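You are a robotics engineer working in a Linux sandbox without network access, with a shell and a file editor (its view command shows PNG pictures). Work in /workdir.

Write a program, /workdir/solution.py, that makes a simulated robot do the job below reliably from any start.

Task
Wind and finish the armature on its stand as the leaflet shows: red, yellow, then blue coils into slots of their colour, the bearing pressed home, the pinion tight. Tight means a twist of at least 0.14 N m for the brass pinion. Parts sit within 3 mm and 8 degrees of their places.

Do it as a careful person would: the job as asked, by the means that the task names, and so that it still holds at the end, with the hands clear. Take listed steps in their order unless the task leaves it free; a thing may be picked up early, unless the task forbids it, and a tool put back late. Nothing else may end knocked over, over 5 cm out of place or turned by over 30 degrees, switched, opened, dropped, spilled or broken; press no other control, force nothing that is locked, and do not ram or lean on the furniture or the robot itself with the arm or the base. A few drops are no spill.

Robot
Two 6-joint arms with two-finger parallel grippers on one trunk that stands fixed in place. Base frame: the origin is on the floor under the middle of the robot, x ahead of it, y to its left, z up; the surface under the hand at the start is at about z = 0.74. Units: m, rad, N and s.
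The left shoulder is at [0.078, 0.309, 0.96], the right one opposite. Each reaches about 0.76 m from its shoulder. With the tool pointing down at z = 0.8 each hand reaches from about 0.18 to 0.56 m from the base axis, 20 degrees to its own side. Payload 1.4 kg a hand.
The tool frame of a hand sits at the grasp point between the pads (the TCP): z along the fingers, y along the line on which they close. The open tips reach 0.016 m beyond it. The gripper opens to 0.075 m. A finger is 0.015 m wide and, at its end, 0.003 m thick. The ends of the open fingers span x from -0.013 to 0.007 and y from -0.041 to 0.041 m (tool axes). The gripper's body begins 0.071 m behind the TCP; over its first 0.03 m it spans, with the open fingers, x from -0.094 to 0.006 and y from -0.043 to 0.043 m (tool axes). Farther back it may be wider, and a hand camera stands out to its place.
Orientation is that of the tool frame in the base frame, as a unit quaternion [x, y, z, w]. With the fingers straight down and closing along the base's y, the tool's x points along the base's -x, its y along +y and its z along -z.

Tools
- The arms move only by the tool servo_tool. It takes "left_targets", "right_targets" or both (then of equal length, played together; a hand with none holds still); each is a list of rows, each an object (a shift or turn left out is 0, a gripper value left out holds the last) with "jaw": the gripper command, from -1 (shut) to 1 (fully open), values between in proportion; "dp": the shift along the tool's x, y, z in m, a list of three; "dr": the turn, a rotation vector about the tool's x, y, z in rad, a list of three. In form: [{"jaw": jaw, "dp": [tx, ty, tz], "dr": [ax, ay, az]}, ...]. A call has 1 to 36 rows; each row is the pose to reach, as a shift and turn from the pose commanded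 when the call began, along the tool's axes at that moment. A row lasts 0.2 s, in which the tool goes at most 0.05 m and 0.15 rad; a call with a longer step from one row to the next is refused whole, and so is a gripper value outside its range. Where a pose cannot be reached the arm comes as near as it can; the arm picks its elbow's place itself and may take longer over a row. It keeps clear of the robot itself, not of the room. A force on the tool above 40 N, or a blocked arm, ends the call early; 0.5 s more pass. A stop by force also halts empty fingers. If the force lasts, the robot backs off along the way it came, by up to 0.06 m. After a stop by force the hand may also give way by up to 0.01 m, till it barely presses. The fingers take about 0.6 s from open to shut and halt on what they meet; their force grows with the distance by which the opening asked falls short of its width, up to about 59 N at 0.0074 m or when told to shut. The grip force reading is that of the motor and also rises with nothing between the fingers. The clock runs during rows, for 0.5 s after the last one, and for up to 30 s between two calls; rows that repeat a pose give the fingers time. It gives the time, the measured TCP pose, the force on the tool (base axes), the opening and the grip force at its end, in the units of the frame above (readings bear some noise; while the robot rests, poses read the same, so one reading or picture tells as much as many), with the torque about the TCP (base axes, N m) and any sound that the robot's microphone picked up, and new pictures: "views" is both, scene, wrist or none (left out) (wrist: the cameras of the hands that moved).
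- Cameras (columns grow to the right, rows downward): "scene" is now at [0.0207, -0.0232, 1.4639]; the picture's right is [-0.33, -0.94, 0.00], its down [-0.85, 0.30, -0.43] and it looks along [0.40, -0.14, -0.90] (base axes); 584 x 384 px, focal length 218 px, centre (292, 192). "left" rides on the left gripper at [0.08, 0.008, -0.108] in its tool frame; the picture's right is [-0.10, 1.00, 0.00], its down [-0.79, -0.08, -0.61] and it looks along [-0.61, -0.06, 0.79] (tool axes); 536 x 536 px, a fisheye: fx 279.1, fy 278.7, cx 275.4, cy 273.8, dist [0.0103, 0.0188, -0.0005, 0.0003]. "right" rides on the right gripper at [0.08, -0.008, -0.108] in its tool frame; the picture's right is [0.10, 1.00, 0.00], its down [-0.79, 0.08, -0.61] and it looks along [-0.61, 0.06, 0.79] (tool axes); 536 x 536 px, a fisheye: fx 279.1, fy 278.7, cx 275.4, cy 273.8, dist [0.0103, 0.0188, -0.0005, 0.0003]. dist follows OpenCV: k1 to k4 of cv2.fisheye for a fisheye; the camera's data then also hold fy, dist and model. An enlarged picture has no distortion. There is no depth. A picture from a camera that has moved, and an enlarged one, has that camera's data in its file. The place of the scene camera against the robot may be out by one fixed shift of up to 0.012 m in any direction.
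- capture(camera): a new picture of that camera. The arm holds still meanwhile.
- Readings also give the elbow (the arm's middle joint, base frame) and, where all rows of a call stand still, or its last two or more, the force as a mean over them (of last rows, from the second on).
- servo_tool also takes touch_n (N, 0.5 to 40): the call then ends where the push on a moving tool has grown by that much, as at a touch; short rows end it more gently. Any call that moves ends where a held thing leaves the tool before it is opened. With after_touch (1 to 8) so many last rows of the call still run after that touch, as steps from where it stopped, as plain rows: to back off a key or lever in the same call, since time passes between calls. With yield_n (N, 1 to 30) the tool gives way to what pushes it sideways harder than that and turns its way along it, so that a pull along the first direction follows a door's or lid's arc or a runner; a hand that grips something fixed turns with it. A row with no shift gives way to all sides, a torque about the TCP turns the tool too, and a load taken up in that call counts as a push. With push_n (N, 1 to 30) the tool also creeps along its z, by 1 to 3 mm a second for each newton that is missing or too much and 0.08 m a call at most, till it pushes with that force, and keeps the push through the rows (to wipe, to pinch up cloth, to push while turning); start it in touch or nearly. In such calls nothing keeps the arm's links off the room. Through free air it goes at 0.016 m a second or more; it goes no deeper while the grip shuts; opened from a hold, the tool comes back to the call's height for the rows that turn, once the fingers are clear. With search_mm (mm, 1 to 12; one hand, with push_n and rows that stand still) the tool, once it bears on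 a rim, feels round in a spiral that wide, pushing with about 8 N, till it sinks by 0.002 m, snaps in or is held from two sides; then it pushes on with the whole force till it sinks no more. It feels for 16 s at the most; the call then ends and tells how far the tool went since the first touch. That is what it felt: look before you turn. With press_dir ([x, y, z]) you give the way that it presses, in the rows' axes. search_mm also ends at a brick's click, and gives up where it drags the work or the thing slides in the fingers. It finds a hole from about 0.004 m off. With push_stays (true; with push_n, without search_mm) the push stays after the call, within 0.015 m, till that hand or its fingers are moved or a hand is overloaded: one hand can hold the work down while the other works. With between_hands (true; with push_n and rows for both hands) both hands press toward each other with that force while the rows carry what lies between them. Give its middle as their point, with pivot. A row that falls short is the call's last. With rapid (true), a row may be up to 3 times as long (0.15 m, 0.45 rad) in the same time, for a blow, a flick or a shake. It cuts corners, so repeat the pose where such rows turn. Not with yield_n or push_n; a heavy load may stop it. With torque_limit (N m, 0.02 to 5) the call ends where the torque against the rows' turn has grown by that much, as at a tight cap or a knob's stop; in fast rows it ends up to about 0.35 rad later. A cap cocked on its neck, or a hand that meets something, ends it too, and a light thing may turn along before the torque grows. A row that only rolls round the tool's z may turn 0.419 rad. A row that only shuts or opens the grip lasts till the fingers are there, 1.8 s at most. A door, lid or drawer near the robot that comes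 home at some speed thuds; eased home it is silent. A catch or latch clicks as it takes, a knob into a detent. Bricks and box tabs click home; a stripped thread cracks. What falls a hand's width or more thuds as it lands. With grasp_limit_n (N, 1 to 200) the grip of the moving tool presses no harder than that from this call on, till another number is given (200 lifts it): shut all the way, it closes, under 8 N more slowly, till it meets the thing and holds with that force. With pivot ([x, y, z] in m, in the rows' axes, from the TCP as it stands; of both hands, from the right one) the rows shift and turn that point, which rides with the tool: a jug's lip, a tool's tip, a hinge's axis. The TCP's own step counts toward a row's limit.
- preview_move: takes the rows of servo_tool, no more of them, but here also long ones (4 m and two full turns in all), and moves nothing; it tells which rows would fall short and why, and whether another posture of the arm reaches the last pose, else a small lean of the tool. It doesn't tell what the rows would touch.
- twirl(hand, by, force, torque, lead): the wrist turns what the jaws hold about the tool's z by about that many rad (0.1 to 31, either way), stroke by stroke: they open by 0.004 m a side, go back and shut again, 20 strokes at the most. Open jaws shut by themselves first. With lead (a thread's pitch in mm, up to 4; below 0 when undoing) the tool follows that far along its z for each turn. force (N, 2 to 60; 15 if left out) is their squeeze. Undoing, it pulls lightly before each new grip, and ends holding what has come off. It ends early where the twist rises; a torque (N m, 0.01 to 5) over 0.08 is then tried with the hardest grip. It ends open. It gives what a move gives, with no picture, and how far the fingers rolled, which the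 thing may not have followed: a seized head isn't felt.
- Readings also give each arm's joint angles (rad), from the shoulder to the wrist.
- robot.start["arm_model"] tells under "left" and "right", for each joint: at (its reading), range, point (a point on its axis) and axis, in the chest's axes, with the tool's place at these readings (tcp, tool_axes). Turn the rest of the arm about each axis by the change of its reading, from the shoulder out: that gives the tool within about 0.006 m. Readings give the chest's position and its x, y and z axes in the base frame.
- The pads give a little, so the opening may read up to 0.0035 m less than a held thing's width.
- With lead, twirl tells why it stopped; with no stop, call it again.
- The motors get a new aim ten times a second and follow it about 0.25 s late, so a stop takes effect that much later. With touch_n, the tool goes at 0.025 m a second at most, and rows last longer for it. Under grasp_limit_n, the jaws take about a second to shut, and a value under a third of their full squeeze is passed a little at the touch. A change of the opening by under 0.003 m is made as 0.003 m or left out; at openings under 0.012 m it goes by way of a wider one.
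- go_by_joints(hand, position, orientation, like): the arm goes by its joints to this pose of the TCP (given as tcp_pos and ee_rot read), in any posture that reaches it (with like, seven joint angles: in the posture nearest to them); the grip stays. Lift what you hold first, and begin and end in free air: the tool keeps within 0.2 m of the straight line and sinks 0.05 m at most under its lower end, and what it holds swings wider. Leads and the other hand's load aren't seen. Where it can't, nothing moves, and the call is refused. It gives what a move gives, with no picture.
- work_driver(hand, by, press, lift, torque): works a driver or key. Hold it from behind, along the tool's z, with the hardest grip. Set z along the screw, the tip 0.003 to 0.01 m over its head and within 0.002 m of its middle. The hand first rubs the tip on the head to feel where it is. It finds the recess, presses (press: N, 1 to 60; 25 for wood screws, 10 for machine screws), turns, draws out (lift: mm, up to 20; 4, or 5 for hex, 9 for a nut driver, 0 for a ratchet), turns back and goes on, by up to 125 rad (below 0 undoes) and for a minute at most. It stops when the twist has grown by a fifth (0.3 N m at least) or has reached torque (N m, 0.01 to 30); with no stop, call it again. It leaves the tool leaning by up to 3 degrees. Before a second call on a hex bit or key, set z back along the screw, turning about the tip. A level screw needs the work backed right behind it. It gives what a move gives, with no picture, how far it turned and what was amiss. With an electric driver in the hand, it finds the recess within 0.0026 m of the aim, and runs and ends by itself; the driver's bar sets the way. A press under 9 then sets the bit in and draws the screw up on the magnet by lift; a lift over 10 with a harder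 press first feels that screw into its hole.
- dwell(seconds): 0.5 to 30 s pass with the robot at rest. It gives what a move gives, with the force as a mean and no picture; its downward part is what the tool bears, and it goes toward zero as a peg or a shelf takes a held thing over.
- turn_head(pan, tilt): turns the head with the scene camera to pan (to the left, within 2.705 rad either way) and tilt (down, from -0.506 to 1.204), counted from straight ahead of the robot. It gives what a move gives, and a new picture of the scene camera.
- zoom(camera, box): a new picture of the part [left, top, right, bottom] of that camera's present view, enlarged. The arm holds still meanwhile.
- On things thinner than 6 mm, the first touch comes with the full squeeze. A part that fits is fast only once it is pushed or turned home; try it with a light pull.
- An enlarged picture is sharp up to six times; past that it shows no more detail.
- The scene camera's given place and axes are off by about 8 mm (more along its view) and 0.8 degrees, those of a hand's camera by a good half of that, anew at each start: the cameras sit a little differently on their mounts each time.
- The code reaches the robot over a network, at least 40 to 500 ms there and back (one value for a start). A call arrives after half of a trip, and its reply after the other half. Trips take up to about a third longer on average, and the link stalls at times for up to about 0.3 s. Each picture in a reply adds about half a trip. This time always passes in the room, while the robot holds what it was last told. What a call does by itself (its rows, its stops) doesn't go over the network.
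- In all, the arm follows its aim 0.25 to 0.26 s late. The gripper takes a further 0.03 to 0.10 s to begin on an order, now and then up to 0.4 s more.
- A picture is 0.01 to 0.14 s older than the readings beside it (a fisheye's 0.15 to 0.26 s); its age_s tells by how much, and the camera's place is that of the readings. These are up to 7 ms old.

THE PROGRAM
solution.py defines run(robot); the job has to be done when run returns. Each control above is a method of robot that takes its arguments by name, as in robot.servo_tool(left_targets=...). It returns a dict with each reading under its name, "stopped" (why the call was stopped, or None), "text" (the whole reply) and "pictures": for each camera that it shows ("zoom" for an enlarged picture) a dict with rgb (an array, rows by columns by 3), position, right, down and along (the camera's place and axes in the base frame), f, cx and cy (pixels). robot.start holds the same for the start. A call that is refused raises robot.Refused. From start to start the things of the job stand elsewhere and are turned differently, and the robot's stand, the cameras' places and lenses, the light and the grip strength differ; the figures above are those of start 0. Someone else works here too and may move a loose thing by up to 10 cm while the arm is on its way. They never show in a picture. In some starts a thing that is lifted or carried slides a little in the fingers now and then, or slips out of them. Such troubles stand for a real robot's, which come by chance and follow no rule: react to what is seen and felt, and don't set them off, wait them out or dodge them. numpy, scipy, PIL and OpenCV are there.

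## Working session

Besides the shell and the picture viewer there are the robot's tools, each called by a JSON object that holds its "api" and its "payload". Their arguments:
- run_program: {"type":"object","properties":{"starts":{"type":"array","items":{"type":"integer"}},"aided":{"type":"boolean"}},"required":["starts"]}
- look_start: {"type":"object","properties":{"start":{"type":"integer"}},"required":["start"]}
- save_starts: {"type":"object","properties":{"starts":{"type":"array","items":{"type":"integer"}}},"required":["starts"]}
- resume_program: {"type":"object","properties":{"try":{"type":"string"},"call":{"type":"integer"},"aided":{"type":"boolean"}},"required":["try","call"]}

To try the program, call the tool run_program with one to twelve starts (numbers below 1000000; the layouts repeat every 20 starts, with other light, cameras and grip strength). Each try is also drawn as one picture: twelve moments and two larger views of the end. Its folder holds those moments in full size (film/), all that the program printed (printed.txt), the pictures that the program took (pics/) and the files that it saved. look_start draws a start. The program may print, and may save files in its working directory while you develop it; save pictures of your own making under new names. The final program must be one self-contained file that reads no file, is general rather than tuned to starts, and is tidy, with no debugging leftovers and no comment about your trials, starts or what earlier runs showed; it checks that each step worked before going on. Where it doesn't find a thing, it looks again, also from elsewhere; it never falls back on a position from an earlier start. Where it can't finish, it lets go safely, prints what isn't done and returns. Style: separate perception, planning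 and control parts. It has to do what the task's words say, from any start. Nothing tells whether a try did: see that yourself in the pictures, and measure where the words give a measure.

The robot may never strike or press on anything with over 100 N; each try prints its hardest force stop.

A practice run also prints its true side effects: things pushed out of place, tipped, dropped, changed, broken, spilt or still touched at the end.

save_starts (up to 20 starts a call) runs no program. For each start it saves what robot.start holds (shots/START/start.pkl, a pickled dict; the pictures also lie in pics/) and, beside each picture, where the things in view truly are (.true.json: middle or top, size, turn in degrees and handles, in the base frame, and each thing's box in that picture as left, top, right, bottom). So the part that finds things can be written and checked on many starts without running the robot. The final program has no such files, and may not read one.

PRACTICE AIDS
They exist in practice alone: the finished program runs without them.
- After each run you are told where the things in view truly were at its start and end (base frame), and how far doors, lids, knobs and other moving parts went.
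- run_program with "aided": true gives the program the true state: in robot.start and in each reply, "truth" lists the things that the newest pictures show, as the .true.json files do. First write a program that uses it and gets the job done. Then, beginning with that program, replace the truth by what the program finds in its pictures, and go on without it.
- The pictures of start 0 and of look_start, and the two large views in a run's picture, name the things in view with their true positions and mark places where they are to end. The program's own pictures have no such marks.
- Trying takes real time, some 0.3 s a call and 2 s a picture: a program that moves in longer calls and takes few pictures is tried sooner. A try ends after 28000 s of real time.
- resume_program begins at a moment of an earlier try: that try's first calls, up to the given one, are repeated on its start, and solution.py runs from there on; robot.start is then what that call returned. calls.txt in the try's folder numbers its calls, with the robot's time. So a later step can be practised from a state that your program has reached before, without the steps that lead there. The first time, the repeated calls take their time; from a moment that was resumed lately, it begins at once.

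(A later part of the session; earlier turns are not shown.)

```bash
cd /workdir && cat src/00_head.py src/70_bench.py src/57_grasps.py src/55_plan.py
```

```text
"""Winds and finishes an armature on its stand."""

import copy
from collections import namedtuple
from contextlib import suppress
from functools import cache, cached_property, partial
from itertools import permutations, product, takewhile

import cv2
import numpy as np
from scipy.ndimage import maximum_filter1d
from scipy.spatial.transform import Rotation


# ======================================================================================
# The job: where things are, and looking for them
# ======================================================================================

class Bench:
    """What is known of the things on the bench, from the head's camera."""

    TILES = [(0.47, -0.3), (0.47, -0.02), (0.47, 0.2), (0.33, -0.45), (0.6, -0.45), (0.3, -0.15), (0.6, -0.15), (0.35, 0.3)]

    def __init__(self, robot):
        self.robot, self.obstacles = robot, Obstacles()
        self.places, self.coils, self.leaflet, self.camera = {}, {}, None, None
        self.obstacles.post("unseen", ORIGIN, (1000, 175))

    def turn_head(self, pan=-0.2, tilt=0.8):
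        self.camera = Camera(self.robot, "scene", self.robot.turn_head(pan=pan, tilt=tilt)["pictures"]["scene"])

    def note_leaflet(self):
        self.leaflet = find_leaflet(self.camera.look(np.array([0.55, -0.08, BENCH]), 0.36))
        if self.leaflet is not None:
            left, right = self.leaflet
            frame = upright(right, np.arctan2(*(left - right)[1::-1]))
            self.obstacles.walls("leaflet", frame, *[((0, -20 - 0.25 * top), (norm(left - right) / MM, -20 - 0.25 * top), 30, top)
                                                     for top in (40, 90, 150, 210, 280)])

    def could_stand(self, thing, eye, point):
        taken = [name for name in ("stand", "rack", "holder") if name in self.obstacles.groups and name != thing.name]
        free = all(self.obstacles.clearance(point[None], set(self.obstacles.groups) - {name}) > 0 for name in taken)
        foot = np.r_[point[:2], BENCH]
        return 0.18 < point[0] < 0.78 and abs(point[1]) < 0.7 and free and before_leaflet(self.leaflet, eye, foot)

    def survey(self, things, look=None, tiles=TILES, radius=0.17):
        """Looks over the bench for these things, with the head unless told otherwise; returns those not found."""
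        missing, look = list(things), look or self.camera.look
        for x, y in tiles:
            if not missing:
                break
            view = look(np.array([x, y, BENCH]), radius)
            for thing in list(missing):
                for guess, score in thing.sightings(view, partial(self.could_stand, thing, view.eye))[:2]:
                    if score > 0.45 and self.confirm(thing, guess, look):
                        missing.remove(thing)
                        break
        return missing

    def confirm(self, thing, guess, look):
        view = look(guess[:3, 3], thing.radius * 1.6 + 0.01)
        start, score = thing.best_heading(view, guess, 4 * MM) if not thing.squared else slide_onto(view, thing.shape, guess, 0.012)
        fit = fit_shape([view], thing.shape, start, spread(8, 0.7, 4), 3 * MM)
        log("  found", thing.name, mm(on_bench(view, fit.pose, thing.origin)[:3, 3]), "%.2f %.2f" % (score, fit.share))  #dev
        if score < 0.5 and fit.share < 0.5:
            return False
        self.note(thing, upright(on_bench(view, fit.pose, thing.origin)[:3, 3], wrap(heading_of(fit.pose), np.pi)))
        return True

    def note(self, thing, frame):
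        self.places[thing.name] = frame
        if thing is STAND:
            self.obstacles.walls("stand", frame, *[((x, -45), (x, 45), 18, 14) for x in (-33, 0, 33)], ((0, 0), (0, 0), 21, 43))
        elif thing is RACK:
            self.obstacles.walls("rack", frame, *[((x, -110), (x, 110), 19, RACK_TOP) for x in (-18, 18)])
        elif thing is CORE:
            top = (frame[2, 3] - BENCH) / MM
            self.obstacles.post("core", frame[:3, 3], (30, top), (7, top + 29), (5.5, top + 67))
            if "stand" not in self.places or norm((frame - self.places["stand"])[:2, 3]) > 0.04:
                self.obstacles.post("holder", frame[:3, 3], (26, 28))
        else:
            self.obstacles.post(thing.name, frame[:3, 3], (thing.radius / MM, thing.height / MM))

    def note_coil(self, place, name, bow):
        self.coils[place] = name, bow
        y = RACK_PLACES[place] + 2 * bow
        self.obstacles.walls(place, self.places["rack"], ((-21, y), (21, y), 4.5, RACK_FLOOR + COIL_HEIGHTS[name]))

    def free_places(self):
        return set(range(len(RACK_PLACES))) - set(self.coils)

    def is_racked(self, point):
        """Whether this point lies within a coil that stands in the rack."""
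        x, y, z = apply(inverse(self.places["rack"]), point) / MM
        return abs(x) < 8 and z > RACK_TOP and any(abs(y - RACK_PLACES[place]) < 7 for place in self.coils)

    def free_spot(self):
        """A place on the bench with room to lay something down, if possible one that both hands reach."""
        spots = [np.array([0.35, y, BENCH]) for y in (0.04, 0.14, -0.25, -0.4)]
        return max(spots, key=lambda spot: min(self.obstacles.clearance(spot[None]), 0.06))

    def survey_coils(self):
        rack = self.places["rack"]
        for place in list(self.coils):
            self.forget(place)
        for place, coil in find_coils(self.camera.look(rack[:3, 3] + 0.03 * Z, 0.095), rack).items():
            self.note_coil(place, *coil)

    def forget(self, name):
        for record in (self.places, self.coils, self.obstacles.groups):
            record.pop(name, None)


# ======================================================================================
# Planning: which hand carries a thing, and how it takes hold of it
# ======================================================================================

SEAT, SOCKET_FLOOR, SOCKET_DEPTH = 105.7 * MM, BENCH + 11 * MM, 31 * MM
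CORE_END, CORE_WEIGHT = -94.7 * MM * Z, 5.4
CORE_POINTS = rings((30, 0), (30, -26), (7, -60), (7, -94), count=12) * MM
COIL_DEPTH, COIL_ENTRY = 34 * MM, 15 * MM
COIL_WIDTH, COIL_OPENING = 50.4 * MM, 64 * MM
COIL_HOVER = pose((0, 3 * MM, 36 * MM))


def coil_mouths(name):
    """The two poses, in the core's frame, in which a coil of this colour stands on its slots."""
    first = 60 * list(COIL_COLOURS).index(name) - 90
    return [upright(ORIGIN, (first + half) * DEG) @ pose(5.95 * MM * Y) for half in (0, 180)]


def wound_core(name):
    """The core's shape while the coils of this colour go in."""
    return partial(core_shape, heads=COIL_HEIGHTS[name] - COIL_DEPTH / MM)


def rack_mouth(place, bow):
    return shifted(in_rack(place, bow), (RACK_TOP - RACK_FLOOR) * MM * Z)


def coil_points(name):
    top = COIL_HEIGHTS[name]
    return np.array([(x, 0, z) for x in (-25, 25) for z in np.linspace(0, top - 5, 5)] + [(0, 6, top - 7), (0, 6, top)]) * MM


def lifted(frame, *heights):
    return [shifted(frame, height * Z) for height in heights]


def rating(hand, tools, opening, but=()):
    """How well a hand takes these poses: 0 with room to spare, less near a limit, an obstacle or a stretched elbow."""
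    margin, elbow = 20 * DEG, 1.0
    for tool in tools:
        joints = hand.kinematics.solve(tool)
        margin = min(margin, hand.kinematics.margin(joints))
        if margin < 3 * DEG:
            return -np.inf
        elbow = min(elbow, joints[2])
    points = hand_points(opening, hand.mount)
    room = min(hand.obstacles.clearance(apply(tool, points), but) for tool in tools)
    return -0.5 * (20 - margin / DEG) - 1.5 * max(9 - margin / DEG, 0) - 150 * (1 - elbow) ** 2 - 3 * max(8 - room / MM, 0)


def plan_core(hands, core, seat):
    """The hand, its grasp, and the way round that the core goes into the stand."""
    best = (-np.inf,)
    for hand in hands:
        for turn in np.arange(0, 360, 10) * DEG:
            grasp = hand_at(-13 * MM * Z, turn, 15 * DEG)
            for goal in (seat, seat @ upright(ORIGIN, np.pi)):
                cost = sum(wrap(facing(frame @ grasp) - hand.kinematics.bearing(frame[:3, 3])) ** 2 for frame in (core, goal))
                if -cost > best[0]:
                    score = rating(hand, lifted(core @ grasp, 0, 0.06) + lifted(goal @ grasp, 0, 0.055), hand.OPEN, ("core",)) - cost
                    best = max(best, (score, hand, grasp, inverse(seat) @ goal), key=lambda plan: plan[0])
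    if best[0] < -45:
        raise Unfinished("no hand can bring the core to the stand")
    return best[1:]


Carry = namedtuple("Carry", "score hand grasp place into")


def coil_grasp(name, side, tilt):
    """The hand astride a coil, its tips set so far past the legs that these cross the middle of the pads."""
    tip = max(COIL_HEIGHTS[name] - 28, 25) * Z + 5.5 * np.sin(tilt * DEG) * side * Y
    return hand_at(tip * MM, side * np.pi / 2, tilt * DEG)


def plan_coil(hands, bench, place, gone, mouths):
    """For each mouth, the score and the carries that bring a coil there: at once, or by way of free places in the rack."""
    name, bow = bench.coils[place]

    @cache
    def ease(hand, station, side, tilt):
        grasp = coil_grasp(name, side, tilt)
        if isinstance(station, int):
            mouth = bench.places["core"] @ mouths[station]
            return rating(hand, [mouth @ grasp, shifted(mouth @ COIL_HOVER @ grasp, 0.005 * Z)], COIL_OPENING, (*gone, *ARMATURE))
        if station[1] < 0:
            return ease(hand, (station[0], 1), -side, tilt)
        return rating(hand, lifted(bench.places["rack"] @ in_rack(*station) @ grasp, 0, 0.02, 0.055), COIL_OPENING, (*gone, "rack"))

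    def extend(routes, end):
        best = -np.inf, []
        for (start, (score, carries)), hand, side, tilt in product(routes.items(), hands, (1, -1), range(4, 49, 4)):
            score += ease(hand, start, side, tilt) - 8 - 0.2 * abs(tilt - 27) - 0.5 * max(tilt - 34, 0)
            if score > best[0] and score + ease(hand, end, side, tilt) > best[0]:
                score += ease(hand, end, side, tilt)
                best = score, carries + [Carry(score, hand, coil_grasp(name, side, tilt), start[0], end)]
        return best

    routes = first = {(place, bow): (0.0, [])}
    for _ in range(2):
        routes = {end: extend(routes, end) for end in product(bench.free_places() | gone, (1, -1))} | first
    return [extend(routes, k) for k in range(len(mouths))]


def plan_winding(hands, bench, name, mouths):
    """The carries for the coil of this colour that goes first; the last one ends at the index of its mouth."""
    places, options = {place for place, coil in bench.coils.items() if coil[0] == name}, []
    for place in places:
        later = [plan_coil(hands, bench, other, places, mouths) for other in places - {place}]
        for k, (score, carries) in enumerate(plan_coil(hands, bench, place, {place}, mouths)):
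            options.append((score + sum(max(plans[k - 1][0], -100) for plans in later), score, carries))
    _, score, carries = max(options, key=lambda option: option[0])
    if score < -90:
        raise Unfinished(f"no hand can bring a {name} coil to its slots")
    return carries


RING_SEATS = {BAND: 1.2 * MM, COLLAR: 28.5 * MM, FAN: 36 * MM, BEARING: 46.9 * MM, PINION: 55.2 * MM}
RING_GRIPS = {BAND: 4 * MM, COLLAR: 2.8 * MM, FAN: 2.8 * MM, BEARING: 2.8 * MM, PINION: 8 * MM}
ARMATURE = ("core", "coils", *(f"fitted {ring.name}" for ring in RINGS))
TOP, SHOULDER, HEADS = SHAFT_TOP * MM, 47 * MM, 27 * MM
RING_GATES = {BAND: [(HEADS, 1 * MM)], COLLAR: [(TOP, 0.8 * MM), (SHOULDER, 0.5 * MM)],
              FAN: [(TOP, 0.8 * MM), (SHOULDER, 0.5 * MM)], BEARING: [(TOP, 0.45 * MM)], PINION: [(TOP, 0.45 * MM)]}
RING_DROPS = {BAND: 4 * MM, COLLAR: 36 * MM, FAN: 40 * MM, BEARING: 58 * MM, PINION: 62 * MM}
RING_RESTS = {BAND: 3.5 * MM, COLLAR: 30.5 * MM, FAN: 38 * MM, BEARING: 52 * MM, PINION: 62.5 * MM}
SCREW_TILT, SCREW_OPENING, TIGHT = 10 * DEG, 38 * MM, 0.35


def ring_opening(ring):
    return min(2 * ring.radius + 18 * MM, Arm.OPEN)


def ring_squeeze(ring):
    return 15 if ring is BAND else 35


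def ring_points(ring):
    return rings((ring.radius, 0), (ring.radius, ring.height), count=12)


def facing(tool):
    """The heading in which a hand's camera looks."""
    return np.arctan2(-tool[0, 1], tool[1, 1])


def over(core, height, grasp, heading):
    """The tool's pose that holds a ring on the core's axis, at this height."""
    return core @ upright(height * Z, heading - heading_of(core) - facing(grasp)) @ grasp


def best_heading(hand, tip, tilt, opening, heights, but):
    """The score and the heading with which a hand best brings its tips to a point and sees it."""
    best = -np.inf, 0.0
    for turn in sorted(range(-105, 106, 15), key=abs):
        cost, heading = 0.03 * abs(turn), hand.kinematics.bearing(tip) + turn * DEG
        if -cost > best[0]:
            tools = lifted(hand_at(tip, heading, tilt), *heights)
            sight = np.linspace(apply(tools[0], hand.mount[:3, 3]), tip + 0.02 * Z, 12)
            blocked = max(0.012 - hand.obstacles.clearance(sight, but), 0) / MM
            best = max(best, (rating(hand, tools, opening, but) - cost - blocked, heading))
    return best


def plan_ring(hands, ring, place, core):
    """The hand, its tilt, and its headings on the bench and at the shaft, for fitting a ring."""
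    best, grip, opening = (-np.inf,), RING_GRIPS[ring] * Z, ring_opening(ring)
    for tilt in (20, 25, 15, 30, 10, 35, 40):
        for hand in hands:
            cost = 0.3 * abs(tilt - 20)
            if -cost - 1 > best[0]:
                pick = best_heading(hand, place[:3, 3] + grip, tilt * DEG, opening, (0, 0.04), (ring.name,))
                put = best_heading(hand, apply(core, grip), tilt * DEG, opening, (RING_SEATS[ring], 0.09), ARMATURE)
                best = max(best, (pick[0] + put[0] - cost, hand, tilt * DEG, pick[1], put[1]), key=lambda plan: plan[0])
    if best[0] < -45:
        raise Unfinished(f"no hand can bring the {ring.name} to the shaft")
    return best[1:]


def plan_strokes(hands, tip):
    """The hand that turns farthest about the upright through this point, and its first and last heading."""
    best = (0.0,)
    for hand in hands:
        bearing, ends = hand.kinematics.bearing(tip), []
        for way in (1, -1):
            fits = lambda turn: hand.kinematics.margin(hand.kinematics.solve(hand_at(tip, bearing + way * turn, SCREW_TILT))) > 6 * DEG
            ends.append(bearing + way * max(takewhile(fits, np.arange(0, 91, 10) * DEG), default=0))
        best = max(best, (ends[0] - ends[1], hand, *ends), key=lambda plan: plan[0])
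    if best[0] < 30 * DEG:
        raise Unfinished("no hand can turn the pinion")
    return best[1:]


# ======================================================================================
# Planning: grasps and routes that keep clear of the things on the bench
# ======================================================================================

TIP, CORNER = np.array([(1.5, 0, 16), (5.5, 0, 16)]) * MM


def spanned(corners, count):
    """Points along the sides of a closed polygon."""
    corners = np.asarray(corners, float)
    return np.vstack([np.linspace(a, b, count, endpoint=False) for a, b in zip(corners, np.roll(corners, -1, 0))])


def hand_points(opening, mount):
    """Points on the fingers, the gripper's body, the wrist and the camera on its stalk, in the tool's frame."""
    half = opening / MM / 2
    fingers = [spanned([(6, side * y, z), (6, side * (y + thick), z), (back, side * (y + thick), z), (back, side * y, z)], 3)
               for side in (-1, 1) for y, thick, back, z in
               ((half, 3, -5, 16), (half, 5, -15, 5), (half, 8, -28, -10), (half, 14, -42, -27), (half, 22, -62, -45), (half, 30, -94, -62))]
    body = [spanned(rectangle(50, 50, z) - 44 * X, 6) for z in (-71, -105)]
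    wrist = rings((36, -135), (36, -170), (42, -210), count=10) - 44.5 * X
    camera = apply(mount, np.vstack([spanned(rectangle(12, 12, z), 2) for z in (-2, -26)]) * MM) / MM
    stalk = [np.linspace(camera.mean(0), (-15, 0, -150), 12) + corner for corner in rectangle(5, 5)[:, ::-1]]
    return np.vstack([*fingers, *body, wrist, camera, *stalk]) * MM


class Obstacles:
    """Named groups of upright blocks, each a level line with a radius and the height of its top."""

    def __init__(self):
        self.groups = {}

    def post(self, name, middle, *profile):
        self.groups[name] = [np.r_[middle[:2], middle[:2], radius * MM, BENCH + top * MM] for radius, top in profile]

    def walls(self, name, frame, *blocks):
        self.groups[name] = [np.r_[apply(frame, np.r_[a, 0] * MM)[:2], apply(frame, np.r_[b, 0] * MM)[:2], radius * MM, BENCH + top * MM]
                             for a, b, radius, top in blocks]

    def clearance(self, points, but=()):
        blocks = np.array([block for name, group in self.groups.items() if name not in but for block in group])
        way, offset = blocks[:, 2:4] - blocks[:, :2], points[:, None, :2] - blocks[:, :2]
        share = np.clip((offset * way).sum(-1) / ((way ** 2).sum(-1) + 1e-12), 0, 1)
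        beside = np.linalg.norm(offset - share[..., None] * way, axis=-1) - blocks[:, 4]
        above = points[:, 2:] - blocks[:, 5]
        return float(np.where((beside > 0) & (above > 0), np.hypot(beside, above), np.maximum(beside, above)).min())


def hand_at(tip, heading, tilt):
    """The tool's pose with the middle of the fingertips at this point."""
    axes = hand_axes(heading, tilt)
    return pose(tip - axes @ TIP, axes)


def within_reach(kinematics, goal):
    """The joints for this pose or, out of reach, for the pose leant outward by as little as will do."""
    across = np.cross(radial(kinematics.bearing(goal[:3, 3])), Z)
    for lean in np.arange(0, 31, 3) * DEG:
        joints = kinematics.solve(nudged(goal, np.r_[ORIGIN, lean * across]))
        if kinematics.margin(joints) > 2 * DEG:
            return joints
    return None


def nearest_pose(kinematics, goal):
    joints = within_reach(kinematics, goal)
    if joints is None:
        raise Unfinished(f"{goal[:3, 3].round(3)} is out of reach")
    return kinematics.forward(joints)


SEARCH_TILES = [np.array([x, y, BENCH]) for x in (0.28, 0.42, 0.57) for y in (-0.5, -0.34, -0.18, -0.02, 0.14, 0.3)]


def vantage(kinematics, spot):
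    """A pose high over the bench from which the hand's camera sees round this spot."""
    bearing = kinematics.bearing(spot)
    return nearest_pose(kinematics, hand_at(spot - 0.1 * radial(bearing) + 0.2 * Z, bearing, 5 * DEG))


def plan_route(kinematics, joints, goal, points, obstacles):
    """Joint waypoints to a goal that keep these points of the hand and its load clear, over the lowest way."""
    def room(first, second):
        count = int(np.abs(second - first).max() / 0.04) + 2
        swept = [apply(kinematics.forward(first + share * (second - first)), points) for share in np.linspace(0, 1, count)]
        return min(min(obstacles.clearance(moved), moved[:, 2].min() - BENCH) for moved in swept)

    start, end = kinematics.forward(joints), kinematics.forward(goal)
    wanted = [min(0.02, room(ends, ends) - 0.003) for ends in (joints, goal)]
    if room(joints, goal) > 0.02:
        return [goal]
    for height in np.arange(min(start[2, 3], end[2, 3]), 1.08, 0.015):
        up, down = (within_reach(kinematics, shifted(frame, max(height - frame[2, 3], 0) * Z)) for frame in (start, end))
        if up is None or down is None:
            continue
        if room(up, down) > min(0.02, room(up, up) - 0.002, room(down, down) - 0.002) > 0.008 \
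                and room(joints, up) > wanted[0] and room(down, goal) > wanted[1]:
            return [up, down, goal]
    return None
```

```bash
cd /workdir && cat src/65_hand.py src/60_arm.py
```

```text
# ======================================================================================
# Control: cameras, and an arm that sees what it does
# ======================================================================================

class Camera:
    def __init__(self, robot, name, picture):
        self.robot, self.name = robot, name
        self.lens, self.white = View(picture), bench_white(picture)

    def look(self, point, radius):
        """An enlarged picture that shows this much round a point."""
        half = radius * self.lens.pixels_per_metre(point) * self.lens.size / self.lens.size.min()
        half = np.clip(half, self.lens.size / 12, 0.45 * self.lens.size)
        middle = np.clip(self.lens.project(point), half, self.lens.size - half)
        box = np.rint(np.r_[middle - half, middle + half]).astype(int).tolist()
        view = View(self.robot.zoom(camera=self.name, box=box)["pictures"]["zoom"], self.white)
        view.pose = self.lens.pose
        return view


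class Hand(Arm):
    """An arm with its camera, which keeps clear of the obstacles."""

    def __init__(self, robot, side, obstacles):
        super().__init__(robot, side)
        self.camera = Camera(robot, side, robot.start["pictures"][side])
        self.mount = inverse(self.tool) @ self.camera.lens.pose
        self.obstacles, self.parked, self.fingers_seen = obstacles, False, False
        self.grasp, self.load, self.put_back, self.gripped = None, np.zeros((0, 3)), None, 0.0

    def look(self, point, radius):
        self.camera.lens.pose = self.tool @ self.mount
        return self.camera.look(point, radius)

    def find_fingers(self):
        """Learns how the camera truly sits from where it sees the fingers."""
        view, shape = self.look(self.tool[:3, 3], 0.058), partial(fingers_shape, self.width)
        sight = unit(self.tool[:3, 3] - view.eye)
        starts = [slide_onto(view, shape, shifted(self.tool, depth * sight), 0.016)[0] for depth in (-0.008, 0, 0.008)]
        fit = max((fit_shape([view], shape, self.tool, spread(8, 0.6, 0.6), 4 * MM, start) for start in starts), key=lambda fit: fit.share)
        if fit.share > 0.6:
            self.mount, self.fingers_seen = inverse(fit.pose) @ view.pose, True

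    def go(self, goal, opening=None):
        """Goes to a pose over whatever stands in the way."""
        points, self.parked = hand_points(max(self.width, opening or 0), self.mount), False
        if self.grasp is not None:
            points = np.vstack([points, apply(inverse(self.grasp), self.load)])
        route = plan_route(self.kinematics, self.joints, self.joints_for(goal), points, self.obstacles)
        if route is None:
            raise Unfinished(f"the {self.side} hand has no free way to {goal[:3, 3].round(3)}")
        self.travel(route, opening)

    def park(self):
        out = 1 if self.side == "left" else -1
        if not self.parked:
            self.go(pose((0.22, out * 0.5, 1.0), hand_axes(out * 45 * DEG, 10 * DEG)), self.OPEN)
        self.parked = True

    @property
    def held(self):
        """The pose of the thing in the fingers."""
        return self.tool @ inverse(self.grasp)

    def rise(self, height):
        """Goes straight up or, at the end of its reach, swings up by the shoulder."""
        goal = shifted(self.tool, height * Z)
        if self.kinematics.margin(self.kinematics.solve(goal)) > 2 * DEG:
            self.slide(goal, learn=0)
        else:
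            self.dip(self.tool[:3, 3], -height)

    def line_up(self, sight, point, tolerance, slack=3 * MM):
        """Looks and corrects till a point of the tool is where the goal that sight() gives would put it."""
        for attempt in range(8):
            goal = sight()
            miss, turn = apply(goal, point()) - apply(self.tool, point()), difference(goal, self.tool)[3:]
            if abs(miss[2]) > slack or norm(miss[:2]) > 4 * MM or norm(turn) > 2.5 * DEG:
                self.slide(goal)
            elif max(norm(miss[:2]) / tolerance, abs(turn[2]) / (1.5 * DEG)) > max(1, attempt / 4):
                self.trim(apply(self.tool, point()), miss, tolerance, turn[2])
            else:
                return
        raise Mishap(f"the {self.side} hand does not come to rest where it should")

    def insert(self, name, sight, end, hover, depth, tolerance):
        """Lowers the held thing's end, a point in its own frame, from its hover over a hole this deep into it.

        sight(hidden) gives the tool's pose for that end at the hole's mouth, while so much of the thing is hidden.
        """
        def above(height):
            nonlocal mouth
            mouth = sight(0.0)
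            return shifted(mouth, height * Z)

        mouth, point = shifted(self.tool, -hover * Z), lambda: apply(inverse(self.grasp), end)
        for _ in range(4):
            with suppress(Mishap):
                for _ in range(3):
                    goal = above(hover)
                    if norm((apply(goal, point()) - apply(self.tool, point()))[:2]) < 6 * MM:
                        break
                    self.slide(goal)
                self.slide(shifted(mouth, 0.02 * Z))
                self.line_up(partial(above, 6 * MM), point, tolerance)
                self.slide(shifted(mouth, -depth * Z), learn=0)
                if (sight(depth) - self.tool)[2, 3] > 0.55 * depth:
                    return
            if not self.holds():
                raise Mishap(f"the {name} has left the fingers")
            self.rise(max(mouth[2, 3] + hover - self.tool[2, 3], 5 * MM))
        raise Mishap(f"the {name} does not go in")

    def grip(self, name, width, force):
        """Shuts the fingers on a thing of this width."""
        self.set_jaw(width - 10 * MM, 3, grasp_limit_n=force)
        if not -4.5 * MM < self.width - width < 2.5 * MM:
            raise Mishap(f"the {name} is not between the fingers")
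        self.gripped = self.width

    def holds(self):
        self.set_jaw(None, 2)
        return abs(self.width - self.gripped) < 3.5 * MM

    def lift(self, grasp, load, height, weight=0.0, put_back=None):
        """Takes up what the fingers have gripped; load is its outline, as points in its own frame."""
        self.grasp, self.load, self.weight = grasp, load, weight
        self.put_back = put_back or partial(self.set_down, self.held)
        self.rise(height)

    def set_down(self, place):
        """Brings the held thing to this pose by the readings alone, and lets it bear lightly on what is there."""
        self.go(shifted(place @ self.grasp, 0.05 * Z))
        self.slide(place @ self.grasp, learn=0)
        self.dip(apply(self.tool, TIP), 4 * MM)

    def release(self, opening):
        if self.weight:
            self.weight = 0.0
            self.send([self.aim_for(self.joints)] * 2)
        self.set_jaw(min(opening, self.OPEN), 3)
        self.grasp = self.put_back = None

    def withdraw(self):
        """Puts back where it came from what is still carried, lets go and parks."""
        if self.parked:
            return
        if self.holds() and self.put_back:
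            with suppress(Unfinished):
                self.rise(0.03)
                self.put_back()
        if self.width < self.gripped - 3.5 * MM:
            self.weight = 0.0
        self.release(self.width + 14 * MM)
        with suppress(Unfinished):
            self.rise(0.03)
        self.park()


# ======================================================================================
# Control: one arm with soft, sticky joints
# ======================================================================================

class Unfinished(Exception):
    """A step that could not be done."""


class Mishap(Unfinished):
    """Something went amiss that a fresh look and a new try may put right."""


def eased(rows):
    """The parts of a way that are done after each row, where it takes so many rows at full pace."""
    count = max(1, int(np.ceil(1.5 * rows)))
    even = np.arange(1, count + 1) / count
    return even - 0.7 * np.sin(2 * np.pi * even) / (2 * np.pi)


class Arm:
    """Moves one arm by its joints, leading each by as much as its friction holds it back."""

    OPEN = 75 * MM
    STEP, TURN, ROWS, JERK = 0.045, 0.135, 36, 0.013
    SAG = np.array([-2, -3.2, -5.5, -0.7, -0.5, -0.5]) * 1e-3
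    FRICTION = np.array([10.5, 33, 19.5, 27.5, 19, 17.5]) * 1e-3
    FRICTION_BY_REACH = np.array([0, 55, 0, 0, 0, 0]) * 1e-3
    PRELOAD = np.array([4, 0, 0, 0, 7, 7]) * 1e-3
    STIFFNESS = np.array([80.0, 80, 80, 10, 10, 10])
    READING_ERRORS = np.array([15, 15, 15, 60, 60, 60, 12, 12, 8]) * 1e-3
    SIGHTING_ERRORS = spread(3, 0.4, 0.7)

    def __init__(self, robot, side):
        self.robot, self.side = robot, side
        self.as_read = self.kinematics = Kinematics(robot.start, side)
        self.errors, self.doubt = np.zeros(9), np.diag(self.READING_ERRORS ** 2)
        self.aim, self.weight = self.as_read.home.copy(), 0.0
        self.leads = {sign: self.SAG + sign * self.FRICTION for sign in (-1, 1)}
        self.note(robot.start)

    def note(self, reply):
        """Takes in the readings of a reply; the joint angles are refined by the finer pose reading."""
        read = lambda name: np.array(reply[f"{self.side}_{name}"], float)
        coarse = read("joint angles")[JOINTS]
        tool, jacobian = self.as_read.chain(coarse)
        miss = difference(pose(read("tcp_pos"), Rotation.from_quat(read("ee_rot")).as_matrix()), tool)
        weights = np.repeat([3.0, 0.5], 3)
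        self.joints = coarse + np.linalg.lstsq(np.vstack([jacobian * weights[:, None], np.eye(6)]),
                                               np.r_[miss * weights, np.zeros(6)], rcond=None)[0]
        self.tool = self.kinematics.forward(self.joints)
        self.force, self.width, self.reply = read("force"), float(read("width")), reply

    def calibrate(self, seen, known):
        """Learns the errors of the readings from a landmark; returns where it is seen with them removed."""
        in_hand = inverse(self.tool) @ seen
        slope = np.hstack([self.kinematics.chain(self.joints)[1], np.eye(6, 3)])
        gain = self.doubt @ slope.T @ np.linalg.inv(slope @ self.doubt @ slope.T + np.diag(self.SIGHTING_ERRORS ** 2))
        self.errors = self.errors + gain @ difference(known @ inverse(in_hand), self.tool)
        self.doubt = self.doubt - gain @ slope @ self.doubt
        self.kinematics = self.as_read.corrected(self.errors)
        self.tool = self.kinematics.forward(self.joints)
        return self.tool @ in_hand

    def send(self, aims, opening=None, **options):
        """Plays these joint aims, a row each; a step too long for one row is split."""
        aims = np.clip(aims, self.kinematics.low + 0.004, self.kinematics.high - 0.004)
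        rows, last = [], self.aim
        for aim in aims:
            step = difference(self.as_read.forward(aim), self.as_read.forward(last))
            count = int(max(norm(step[:3]) / self.STEP, norm(step[3:]) / self.TURN)) + 1
            rows += [last + (aim - last) * (k + 1) / count for k in range(count)]
            last = aim
        jaw = {} if opening is None else {"jaw": float(np.clip(2 * opening / self.OPEN - 1, -1, 1))}
        for first in range(0, len(rows), self.ROWS):
            part = rows[first:first + self.ROWS]
            back = inverse(self.as_read.forward(self.aim))
            steps = [back @ self.as_read.forward(aim) for aim in part]
            targets = [{"dp": step[:3, 3].tolist(), "dr": rotation_vector(step[:3, :3]).tolist(), **jaw} for step in steps]
            self.note(self.robot.servo_tool(**{f"{self.side}_targets": targets}, **options))
            self.aim = self.joints.copy() if "the measured one" in self.reply["text"] else part[-1]
            if self.reply["stopped"]:
                return False
        return True

    def aim_for(self, joints, ways=0):
        """The aim that draws each joint its way (1 or -1), or leaves it to friction with room to either side (0)."""
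        rise = self.kinematics.chain(joints)[1][2]
        friction = (self.leads[1] - self.leads[-1]) / 2 + self.FRICTION_BY_REACH * (rise[3] - rise[1] - 0.44)
        middle = joints + self.weight * rise / self.STIFFNESS + (self.leads[1] + self.leads[-1]) / 2
        return middle + np.where(ways, ways * friction, self.PRELOAD)

    def led(self, path):
        """The aims that draw the joints along this path, which begins where they are."""
        aims, ways = [], np.zeros(6)
        for before, after in zip(path, path[1:]):
            moving = (np.abs(after - before) > 2e-4) & (np.abs(path - path[0]).max(0) > 1.5e-3)
            ways = np.where(moving, np.sign(after - before), ways)
            if not aims:
                aims.append(0.15 * self.aim_for(before) + 0.85 * self.aim_for(before, ways))
            aims.append(self.aim_for(after, ways))
        return aims

    def follow(self, path, opening=None, learn=0.0):
        """Runs along a joint path and comes to rest at its end; learns this share of what the joints fall short."""
        path = np.array([self.joints, *path])
        aims = self.led(path)
        if not self.send(aims + [aims[-1], self.aim_for(path[-1])], opening):
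            raise Mishap(self.reply["stopped"])
        way, miss = path[-1] - path[-2], np.clip(path[-1] - self.joints, -0.01, 0.01)
        for sign in (-1, 1):
            self.leads[sign] += learn * miss * ((sign * way > 2e-4) & (sign * (path[-1] - path[0]) > 0.002))

    def joints_for(self, goal, joints=None):
        joints = self.kinematics.solve(goal, joints)
        if self.kinematics.margin(joints) < 0:
            raise Mishap(f"the {self.side} arm cannot reach {goal[:3, 3].round(3)}")
        return joints

    def legs(self, route, pace):
        """The joint path by way of these waypoints, eased at each."""
        path, last = [], self.joints
        for joints in route:
            step = difference(self.kinematics.forward(joints), self.kinematics.forward(last))
            length = max(norm(step[:3]), norm(step[3:]) / 3, np.abs(joints - last).max() / 3)
            if length > 1e-3 or joints is route[-1]:
                path += list(last + eased(length / pace)[:, None] * (joints - last))
                last = joints
        return path

    def travel(self, route, opening=None):
        """Goes through free air; the way down from the last waypoint is slower, so that the arm does not swing."""
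        if len(route) > 1:
            self.follow(self.legs(route[:-1], 0.035), opening)
        self.follow(self.legs(route[-1:], 0.018 if len(route) > 1 else 0.035), opening, 0.3)

    def line(self, goal, pace):
        step, joints, path = difference(goal, self.tool), self.joints, []
        swing = np.abs(self.joints_for(goal) - joints)[:4].max()
        for share in eased(max(norm(step[:3]), norm(step[3:]) / 3, swing / 3.5) / pace):
            joints = self.joints_for(nudged(self.tool, share * step), joints)
            path.append(joints)
        return path

    def slide(self, goal, opening=None, pace=0.008, learn=0.5):
        """Goes to a pose along a straight line."""
        self.follow(self.line(goal, pace), opening, learn)

    def dipped(self, point, depth):
        """The joints once the shoulder alone has lowered this point of the tool; that way it cannot stray."""
        shoulder = self.kinematics.chain(self.joints)[1][:, 1]
        rise = shoulder[2] + np.cross(shoulder[3:], point - self.tool[:3, 3])[2]
        return self.joints - depth / rise * np.eye(6)[1]

    def dip(self, point, depth, learn=0.0):
        step = self.dipped(point, depth) - self.joints
        self.follow(self.joints + eased(abs(depth) / 0.004)[:, None] * step, learn=learn)

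    def push(self, force):
        """Bears down on what the tool touches, through the shoulder; tells whether something snapped home."""
        aims = []
        for share in (0.15, 0.3, 0.45, 0.6, 0.75, 0.9, 1, 1, 1, 1, 0.75, 0.5, 0.25, 0):
            self.weight = -share * force
            aims.append(self.aim_for(self.joints, np.eye(6)[1]))
        self.send(aims)
        snapped = "snap" in str(self.reply.get("heard"))
        self.send([self.aim_for(self.joints)] * 2)
        return snapped

    def settle(self, goal, slack):
        """Slides to a pose and makes sure of its height."""
        self.slide(goal)
        for _ in range(3):
            if abs(self.tool[2, 3] - goal[2, 3]) > slack:
                self.dip(self.tool[:3, 3], self.tool[2, 3] - goal[2, 3], 0.8)

    def trim(self, point, shift, tolerance, turn=0.0):
        """Shifts a point of the tool sideways, and turns it about the upright, by the wrist's joints alone.

        A joint at rest breaks loose with a jerk, so for a small step it goes past its goal and comes back.
        """
        carried, goal, start = apply(inverse(self.tool), point), point + shift, self.tool
        for _ in range(8):
            point, jacobian = apply(self.tool, carried), self.kinematics.chain(self.joints)[1][:, 3:]
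            slope = np.vstack([(jacobian[:3] + np.cross(jacobian[3:].T, point - self.tool[:3, 3]).T)[:2], jacobian[5]])
            miss, step = np.r_[(goal - point)[:2], turn - difference(self.tool, start)[5]], np.zeros(6)
            count = 3 if abs(miss[2]) > 0.8 * DEG else 2
            step[3:3 + count] = np.linalg.solve(slope[:count, :count], miss[:count])
            step[3:5] *= np.abs(step[3:5]) * np.linalg.norm(slope[:2, :2], axis=0) > 0.65 * tolerance
            if not step.any() or abs(goal[2] - point[2]) > 5 * MM or norm(miss[:2]) > norm(shift[:2]) + 3 * MM:
                return
            past = self.joints + step + np.sign(step) * (np.abs(step) < self.JERK) * self.JERK
            self.follow([past, past, self.joints + step], learn=0.2)

    def swung(self, point, turns):
        """The path that turns the hand about the upright through a point while shoulder and elbow stand still."""
        free, weights = [0, 3, 4, 5], np.array([1, 1, 0.2, 0.03, 0.03, 0.3])
        path, joints = [], self.joints.copy()
        for turn in turns:
            goal = upright(point, turn) @ pose(-point) @ self.tool
            for _ in range(3):
                tool, jacobian = self.kinematics.chain(joints)
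                joints[free] += np.linalg.lstsq(jacobian[:, free] * weights[:, None], difference(goal, tool) * weights, rcond=None)[0]
            path.append(joints.copy())
        return path

    def swing(self, point, turn):
        self.follow(self.swung(point, turn * eased(abs(turn) / 0.125)))

    def twist(self, point, turn, torque):
        """Turns what the fingers hold, step by step, till it resists with this torque; tells whether it did."""
        way, resisted = int(np.sign(turn * self.kinematics.chain(self.joints)[1][5, 5])), 0.0
        for aim in self.led(np.array([self.joints, *self.swung(point, np.arange(0, turn, np.sign(turn) * 0.05)[1:])])):
            if resisted < torque and self.send([aim]):
                resisted = way * (self.aim - self.joints - self.leads[way])[5] * self.STIFFNESS[5]
                log("    twist %.2f" % resisted, "%.1f" % (self.joints[5] / DEG), "w %.1f" % (self.width / MM))  #dev
        self.send([self.aim_for(self.joints)] * 2)
        return resisted >= torque

    def set_jaw(self, opening, rows=1, **options):
        self.send([self.aim] * rows, opening, **options)
```

```bash
cd /workdir && cat dev/e42.py dev/full.py dev/rest.py dev/dbg.py && cat src/40_find.py && ls runs | tail -30
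```

```text
def let_fall(job,name,mode,rng):
    b=job.bench; c=plan_winding(job.hands,b,name,job.mouths[name])[0]; hand=job.use(c.hand); job.take_coil(hand,c.place,c.grasp)
    if mode==0: hand.slide(nudged(hand.tool,np.r_[rng.uniform(-7,7,2)*MM,0,0,0,rng.uniform(-12,12)*DEG]))
    elif mode==1:
        hand.rise(0.06); p=hand.tool[:3,3]; hand.go(pose(np.r_[p[0]-rng.uniform(0.03,0.1),p[1]-rng.uniform(0,0.06),0.87],hand.tool[:3,:3]))
    else:
        hand.rise(rng.uniform(0.01,0.05))
    hand.release(COIL_OPENING); print('DROPPED',name,mode,mm(hand.tool[:3,3]))
    job.stand_clear(); job.look_again(); checkpoint('dropped_'+name,job)
def run(robot):
    job=Job(begin(robot)); rng=np.random.default_rng(int(abs(robot.start['left_tcp_pos'][0])*1e4)); m=int(rng.integers(3))
    try:
        job.persist(job.prepare); job.persist(job.mount_core)
        for k,name in enumerate(COIL_COLOURS):
            let_fall(job,name,(m+k)%3,rng)
            job.persist(partial(job.wind,name))
    except Exception as e: print(traceback.format_exc()[-500:])
    job.stand_clear()
_run=run
_persist=Job.persist
def _p(s,step):
    r=_persist(s,step); n=getattr(step,'args',None); n=(n[0] if isinstance(n[0],str) else n[0].name) if n else step.__name__
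    checkpoint(n,s); return r
Job.persist=_p
def run(robot):
    try: _run(begin(robot))
    except Exception: print(traceback.format_exc()[-1200:])
def carry_on(robot,path,skip):
    job=restore(robot,path)
    for h in job.hands: h.set_jaw(None)
    steps=job.steps()[skip:]
    try:
        while steps:
            job.persist(steps[0][1]); steps.pop(0)
    except (Unfinished,robot.Refused) as reason: print('stopped',reason); print(traceback.format_exc()[-900:])
    job.stand_clear()
_persist=Job.persist
def _p(s,step):
    r=_persist(s,step); n=getattr(step,'args',None); n=(n[0] if isinstance(n[0],str) else n[0].name) if n else step.__name__
    checkpoint(n,s); return r
Job.persist=_p
# ---- development harness (not part of the final program)
import pickle,io,os,time,traceback
np.set_printoptions(precision=2,suppress=True,linewidth=200)
class Proxy:
    def __init__(s,robot,calls=0): s.robot=robot; s.calls=calls; s.start=robot.start; s.Refused=robot.Refused; s.truth={}
    def __getattr__(s,name):
        f=getattr(s.robot,name)
        def call(**k):
            s.calls+=1; r=f(**k)
            for t in (r.get('truth') or []): s.truth.setdefault(t['name'],[]); 
            if r.get('truth'): s.last_truth=r['truth']
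            if 'zoom' in (r.get('pictures') or {}): s.rgb=r['pictures']['zoom']['rgb']
            with open('replies.txt','a') as fh: fh.write('[%d] %s %s\n%s\n'%(s.calls,name,{a:(len(b) if a.endswith('targets') else b) for a,b in k.items()},r['text']))
            if r.get('stopped'): print('   [%d] STOPPED %s'%(s.calls,r['stopped']))
            if r.get('heard'): print('   [%d] heard %s'%(s.calls,r['heard']))
            return r
        return call
PX=None
class _P(pickle.Pickler):
    def persistent_id(s,o):
        if isinstance(o,Proxy): return 'PX'
        if isinstance(o,Thing) or (callable(o) and getattr(o,'__name__',None) in globals() and globals()[o.__name__] is o and getattr(o,'__module__',None)==__name__):
            return next((k for k,v in globals().items() if v is o),None)
class _U(pickle.Unpickler):
    def persistent_load(s,k): return globals()[k]
def checkpoint(name,job):
    with open('ck_%s.pkl'%name,'wb') as f: _P(f).dump((PX.calls,job))
    print('== checkpoint',name,'call',PX.calls)
def restore(robot,path):
    global PX
    PX=Proxy(robot); PX.calls,job=_U(open(path,'rb')).load(); return job
def begin(robot):
    global PX
    PX=Proxy(robot); return PX
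def mm(v): return np.round(np.asarray(v)*1e3,1)
def show(d): return '%s %s'%(mm(d[:3]),np.round(np.degrees(d[3:]),1))
def log(*a): print('[%d]'%PX.calls,*a)
def _overlay(view,shape,frame):
    im=np.clip(view.rgb*(150/max(60,np.median(view.rgb))),0,255).astype(np.uint8)
    p=Probes(view,shape,frame); p.scan(5); m=p.misses(frame) if len(p.points) else []
    for uv,x in zip(p.pixels,m):
        cv2.circle(im,tuple(np.rint(uv*8).astype(int)),9,(0,255,0) if abs(x)<1.2 else (255,160,0) if abs(x)<6 else (255,0,255),-1,cv2.LINE_AA,3)
    return im
_locate=locate
def locate(view,shape,guess,leeway,reach):
    fit=_locate(view,shape,guess,leeway,reach); name=getattr(shape,'func',shape).__name__[:-6]
    os.makedirs('fits',exist_ok=True)
    cv2.imwrite('fits/%03d_%s.jpg'%(PX.calls,name),_overlay(view,shape,fit.pose)[...,::-1],[1,92])
    with open('fits/%03d_%s.pkl'%(PX.calls,name),'wb') as f: _P(f).dump((view.pose,PX.calls,shape,guess,leeway,reach,fit.pose))
    with open('fits/log.txt','a') as f: f.write('[%d] %s share %.2f off %s doubt %s\n'%(PX.calls,name,fit.share,show(difference(fit.pose,guess)),show(fit.doubt)))
    return fit
class J: pass
def rep(a,goal,tag):
    log(tag,show(difference(goal,a.tool)),'dq',mm(a.aim-a.joints),'F',a.force,'w %.1f'%(a.width*1e3))
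_follow=Arm.follow
def _f(s,path,opening=None,learn=0.0):
    q0=s.joints.copy(); leads={k:v.copy() for k,v in s.leads.items()}; path=list(path)
    try: _follow(s,path,opening,learn)
    finally:
        with open('moves.pkl','ab') as f: pickle.dump((PX.calls,s.side,q0,np.array(path),s.joints.copy(),leads,s.weight,learn,s.aim.copy()),f)
Arm.follow=_f
def keep(name,v): pickle.dump((v.rgb.astype(np.float16),v.pose,v.focal,v.centre),open('%s.pkl'%name,'wb'))
_look=Camera.look
def _l(s,point,radius):
    v=_look(s,point,radius); os.makedirs('views',exist_ok=True)
    pickle.dump((s.white,v.pose,v.focal,v.centre,cv2.imencode('.png',PX.rgb)[1]),open('views/%03d.pkl'%PX.calls,'wb')); return v
Camera.look=_l
import sys,builtins
def log(*a):
    with open('log.txt','a') as f: builtins.print('[%d]'%PX.calls,*a,file=f)
    if VERBOSE: builtins.print('[%d]'%PX.calls,*a)
VERBOSE=False
def print(*a,**k):
    if k: return builtins.print(*a,**k)
    log(*a)
    if not VERBOSE and not str(a[0]).startswith('=='): builtins.print('[%d]'%PX.calls,*a)
# ======================================================================================
# Perception: finding the things on the bench
# ======================================================================================

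BENCH = 0.74


def bench_white(picture):
    """The colour that the grey bench has in this picture."""
    view = View(picture)
    spots = np.array([(x, y, BENCH) for x in np.linspace(0.25, 0.55, 20) for y in np.linspace(-0.45, 0.35, 40)])
    pixels = view.project(spots)
    colours = view.sample(pixels[view.shows(pixels)][None])[0]
    return np.median(colours[colours.sum(1) > 0.7 * np.percentile(colours.sum(1), 70)], axis=0)


def patches(view, mask, height, gap):
    """The mask's patches, laid on the level at this height: middle, heading of the width, width, length."""
    size = max(1, int(gap * view.pixels_per_metre(view.on_level(view.size / 2, height))))
    mask = cv2.morphologyEx(mask.astype(np.uint8), cv2.MORPH_CLOSE, np.ones((size, size), np.uint8))
    found = []
    for contour in cv2.findContours(mask, cv2.RETR_EXTERNAL, cv2.CHAIN_APPROX_NONE)[0]:
        if len(contour) >= 8:
            middle, sides, angle = cv2.minAreaRect(view.on_level(contour[:, 0], height)[:, :2].astype(np.float32))
            found.append((np.array(middle), (angle + 90 * (sides[0] > sides[1])) * DEG, min(sides), max(sides)))
    return found


def tinted(tint):
    return lambda view: tint(view.hsv)


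def slot_colours(view):
    return is_red(view.hsv) | is_yellow(view.hsv) | is_blue(view.hsv)


def dark_spots(view):
    light = view.hsv[..., 2]
    size = 2 * int(4 * MM * view.pixels_per_metre(view.on_level(view.size / 2, BENCH))) + 3
    return (light < 0.62 * cv2.morphologyEx(light, cv2.MORPH_CLOSE, np.ones((size, size), np.uint8))) & (view.hsv[..., 1] < 0.3)


class Thing:
    """What a thing looks like. Its patch in a picture lies at some height and has a width and length (mm)."""

    def __init__(self, name, shape, mask, level, widths, lengths, radius, height, headings=(0,), origin=0.0, squared=False):
        self.name, self.shape, self.mask = name, shape, mask
        self.widths, self.lengths = np.array(widths) * MM, np.array(lengths) * MM
        self.level, self.radius, self.height, self.origin = level * MM, radius * MM, height * MM, origin * MM
        self.headings, self.squared = np.array(headings) * DEG, squared

    def sightings(self, view, allowed=lambda point: True):
        """Where the thing might stand in this view, the likeliest first, with their scores."""
        found = []
        for middle, heading, width, length in patches(view, self.mask(view), BENCH + self.level, 0.2 * self.radius):
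            point = np.r_[middle, BENCH + self.origin]
            if self.widths[0] < width < self.widths[1] and self.lengths[0] < length < self.lengths[1] and allowed(point):
                guess, score = self.best_heading(view, upright(point, heading * self.squared), 0.5 * self.radius)
                found.append((on_bench(view, guess, self.origin), score))
        return sorted(found, key=lambda sighting: -sighting[1])

    def best_heading(self, view, guess, reach):
        return max((slide_onto(view, self.shape, guess @ upright(ORIGIN, turn), reach) for turn in self.headings),
                   key=lambda match: match[1])


def on_bench(view, frame, origin):
    """The frame moved along the line of sight till it stands at its height over the bench."""
    return pose(view.on_level(view.project(frame[:3, 3]), BENCH + origin), frame[:3, :3])


STAND = Thing("stand", stand_shape, tinted(is_stand_blue), 6, (85, 125), (105, 150), 78, 42, squared=True)
RACK = Thing("rack", partial(rack_shape, ()), tinted(is_wood), 14, (60, 135), (225, 300), 60, 67, squared=True)
CORE = Thing("core", core_shape, slot_colours, 92, (35, 80), (50, 105), 30, 169, np.arange(0, 180, 7.5), origin=102)
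BAND = Thing("band", band_shape, tinted(is_cream), 6, (25, 75), (48, 90), 29.5, 11.5)
COLLAR = Thing("collar", collar_shape, tinted(is_teal), 4, (12, 28), (15, 36), 10.4, 7.6)
FAN = Thing("fan", fan_shape, tinted(is_green), 4, (35, 64), (43, 72), 26.7, 9.5)
BEARING = Thing("bearing", bearing_shape, dark_spots, 6, (8, 28), (12, 36), 10.7, 8.3)
PINION = Thing("pinion", pinion_shape, tinted(is_brass), 9, (16, 36), (20, 52), 12.8, 17.5, np.arange(0, 25, 4.3))
RINGS = (BAND, COLLAR, FAN, BEARING, PINION)


def in_rack(place, bow):
    """The pose, in the rack's frame, of a coil in this place; bow is 1 or -1."""
    return upright(np.array([0, RACK_PLACES[place], RACK_FLOOR]) * MM, (1 - bow) * np.pi / 2)


def racked_coil(name):
    return partial(coil_shape, name, RACK_TOP - RACK_FLOOR + 2)


def find_coils(view, rack):
    """The colour and the bow of the coil in each place of the rack that holds one."""
    coils = {}
    for place in range(len(RACK_PLACES)):
        scores = {}
        for name, tint in COIL_COLOURS.items():
            sleeve = np.array([(x, RACK_PLACES[place], RACK_FLOOR + COIL_HEIGHTS[name] - z) for x in range(-8, 9, 2) for z in (0.5, 2, 3.5)])
            if any(tint(view.colours_at(view.project(apply(rack, (sleeve + y * Y) * MM)))).mean() > 0.4 for y in range(-12, 13, 2)):
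                for bow in (1, -1):
                    leans = [turned(rack @ in_rack(place, bow), 12 * MM * Z, lean * DEG * X) for lean in (-6, 0, 6)]
                    scores[name, bow] = max(locate(view, racked_coil(name), guess, spread(1.5, 3, 2), 3 * MM).share for guess in leans)
        if scores and max(scores.values()) > 0.45:
            coils[place] = max(scores, key=scores.get)
    return coils


def find_leaflet(view):
    """The two ends of the leaflet's foot, left one first, or None."""
    light = cv2.GaussianBlur(view.hsv[..., 2], (0, 0), 1.0)
    paper = (light > 1.3 * np.median(light[len(light) // 3:])) & (view.hsv[..., 1] < 0.2)
    paper = cv2.morphologyEx(paper.astype(np.uint8), cv2.MORPH_CLOSE, np.ones((5, 5), np.uint8))
    paper = cv2.morphologyEx(paper, cv2.MORPH_OPEN, np.ones((7, 7), np.uint8))
    for contour in sorted(cv2.findContours(paper, cv2.RETR_EXTERNAL, cv2.CHAIN_APPROX_NONE)[0], key=cv2.contourArea)[::-1]:
        corners = view.on_level(cv2.approxPolyDP(cv2.convexHull(contour), 4, True)[:, 0], BENCH)
        sides = [(a, b) for a, b in zip(corners, np.roll(corners, -1, 0)) if abs(a[1] - b[1]) > 0.15]
        if sides and corners[:, 0].min() > 0.4:
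            return sorted(min(sides, key=lambda side: side[0][0] + side[1][0]), key=lambda corner: -corner[1])
    return None


def before_leaflet(foot, eye, point):
    """Whether this point on the bench is in plain view, and not just a picture on the leaflet."""
    if foot is None:
        return True
    left, right = foot
    side = lambda a, b: np.cross(b - a, point - a)[2]
    return side(left, right) < 0 or side(eye, left) > 0.01 or side(eye, right) < -0.01


056_start66
056_start67
056_start68
056_start69
056_start70
056_start71
056_start72
057_start63
058_start63
059_start73
059_start74
059_start75
059_start76
059_start77
059_start78
059_start79
059_start80
059_start81
059_start82
059_start83
059_start84
060_start50
061_start50
062_start50
063_start1
063_start2
063_start3
063_start5
063_start6
063_start7
```

```bash
cd /workdir && ls runs | cut -d_ -f1 | sort -u | tr '\n' ' '; grep -l "trying again" runs/*/printed.txt | head -40; for r in runs/054_start54 runs/059_start74 runs/060_start50; do echo == $r; grep -n -B6 -A3 "trying again" $r/log.txt | cut -c1-170 | head -30; done
```

```text
050 051 052 053 054 055 056 057 058 059 060 061 062 063 runs/051_start40/printed.txt
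runs/051_start41/printed.txt
runs/051_start50/printed.txt
runs/051_start52/printed.txt
runs/054_start40/printed.txt
runs/054_start54/printed.txt
runs/054_start55/printed.txt
runs/055_start40/printed.txt
runs/056_start64/printed.txt
runs/056_start70/printed.txt
runs/056_start71/printed.txt
runs/056_start72/printed.txt
runs/059_start74/printed.txt
runs/059_start79/printed.txt
runs/059_start84/printed.txt
runs/061_start50/printed.txt
runs/062_start50/printed.txt
runs/063_start3/printed.txt
runs/063_start5/printed.txt
runs/063_start6/printed.txt
runs/063_start7/printed.txt
== runs/054_start54
56-[102]   in hand 0.94 [ 0. -0.  0.] [-0.  -0.1  0.1]
57-[102]   coil in mouth [-10.3  -7.7  29.4] [-2.5  3.2  0. ]
58-[104]   in hand 0.95 [ 0.  -0.1  0.1] [-0.1 -0.3  0.6]
59-[104]   coil in mouth [-10.   -7.9  29.4] [-3.1  3.1  0.7]
60-[106]   in hand 0.95 [-0.2  0.  -0.1] [ 0.1  0.6 -0.4]
61-[106]   coil in mouth [-9.4 -7.8 29.1] [-2.4  2.5 -0.1]
62:[107] trying again: the left hand does not come to rest where it should
63-[111]    [111] STOPPED stopped in row 10 (left hand): the held thing left the tool; the commanded pose is now the measured one
64-[117]   found band [ 602.9 -358.5  740. ] 0.81 0.96
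65-[118]   found collar [ 369.3 -148.5  740. ] 0.96 0.96
== runs/059_start74
10-[22]   calibrate left rack 0.75 [ 4.8 -1.4 -4.3] [-0.2  0.2 -0.7]
11-[26]   calibrate right stand 0.79 [-7.6  0.   1.2] [-0.9  0.4 -1.2]
12-[28]   calibrate right core 0.99 [ 0.3 -1.2 -3. ] [-0.5  0.2  0.1]
13-[28] == checkpoint prepare call 28
14-[28] --- core right 30 11
15-[35]    [35] STOPPED stopped in row 12 (right hand): the held thing left the tool; the commanded pose is now the measured one
16:[35] trying again: stopped in row 12 (right hand): the held thing left the tool; the commanded pose is now the measured one
17-[41]   found core [ 544.1 -263.7  842. ] 0.79 0.83
18-[42]   found band [ 603.1 -360.8  740. ] 0.79 0.77
19-[43]   found collar [ 368.2 -150.5  740. ] 0.95 0.95
--
32-[71]   core over stand [ 0.3  0.6 14.7] [-0.5  0.1 -0.1]
33-[73]   in hand 0.94 [-0. -0.  0.] [0. 0. 0.]
34-[73]   core over stand [ 0.4  0.6 14.7] [-0.5  0.2 -0.1]
35-[76]   in hand 0.94 [ 0.  0. -0.] [ 0. -0.  0.]
36-[76]   core over stand [-0.1  0.5 -2.1] [-0.3 -0.2  0.3]
37-[79]   core seated [ 3.  -4.  -2.8] [1.9 1.9 0.3]
38:[79] trying again: the core does not sit in its stand
39-[85]   found core [463.  -96.9 842. ] 0.61 0.86
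40-[86]   found band [ 603.1 -360.8  740. ] 0.81 0.82
41-[87]   found collar [ 368.2 -150.5  740. ] 0.96 0.95
== runs/060_start50
```

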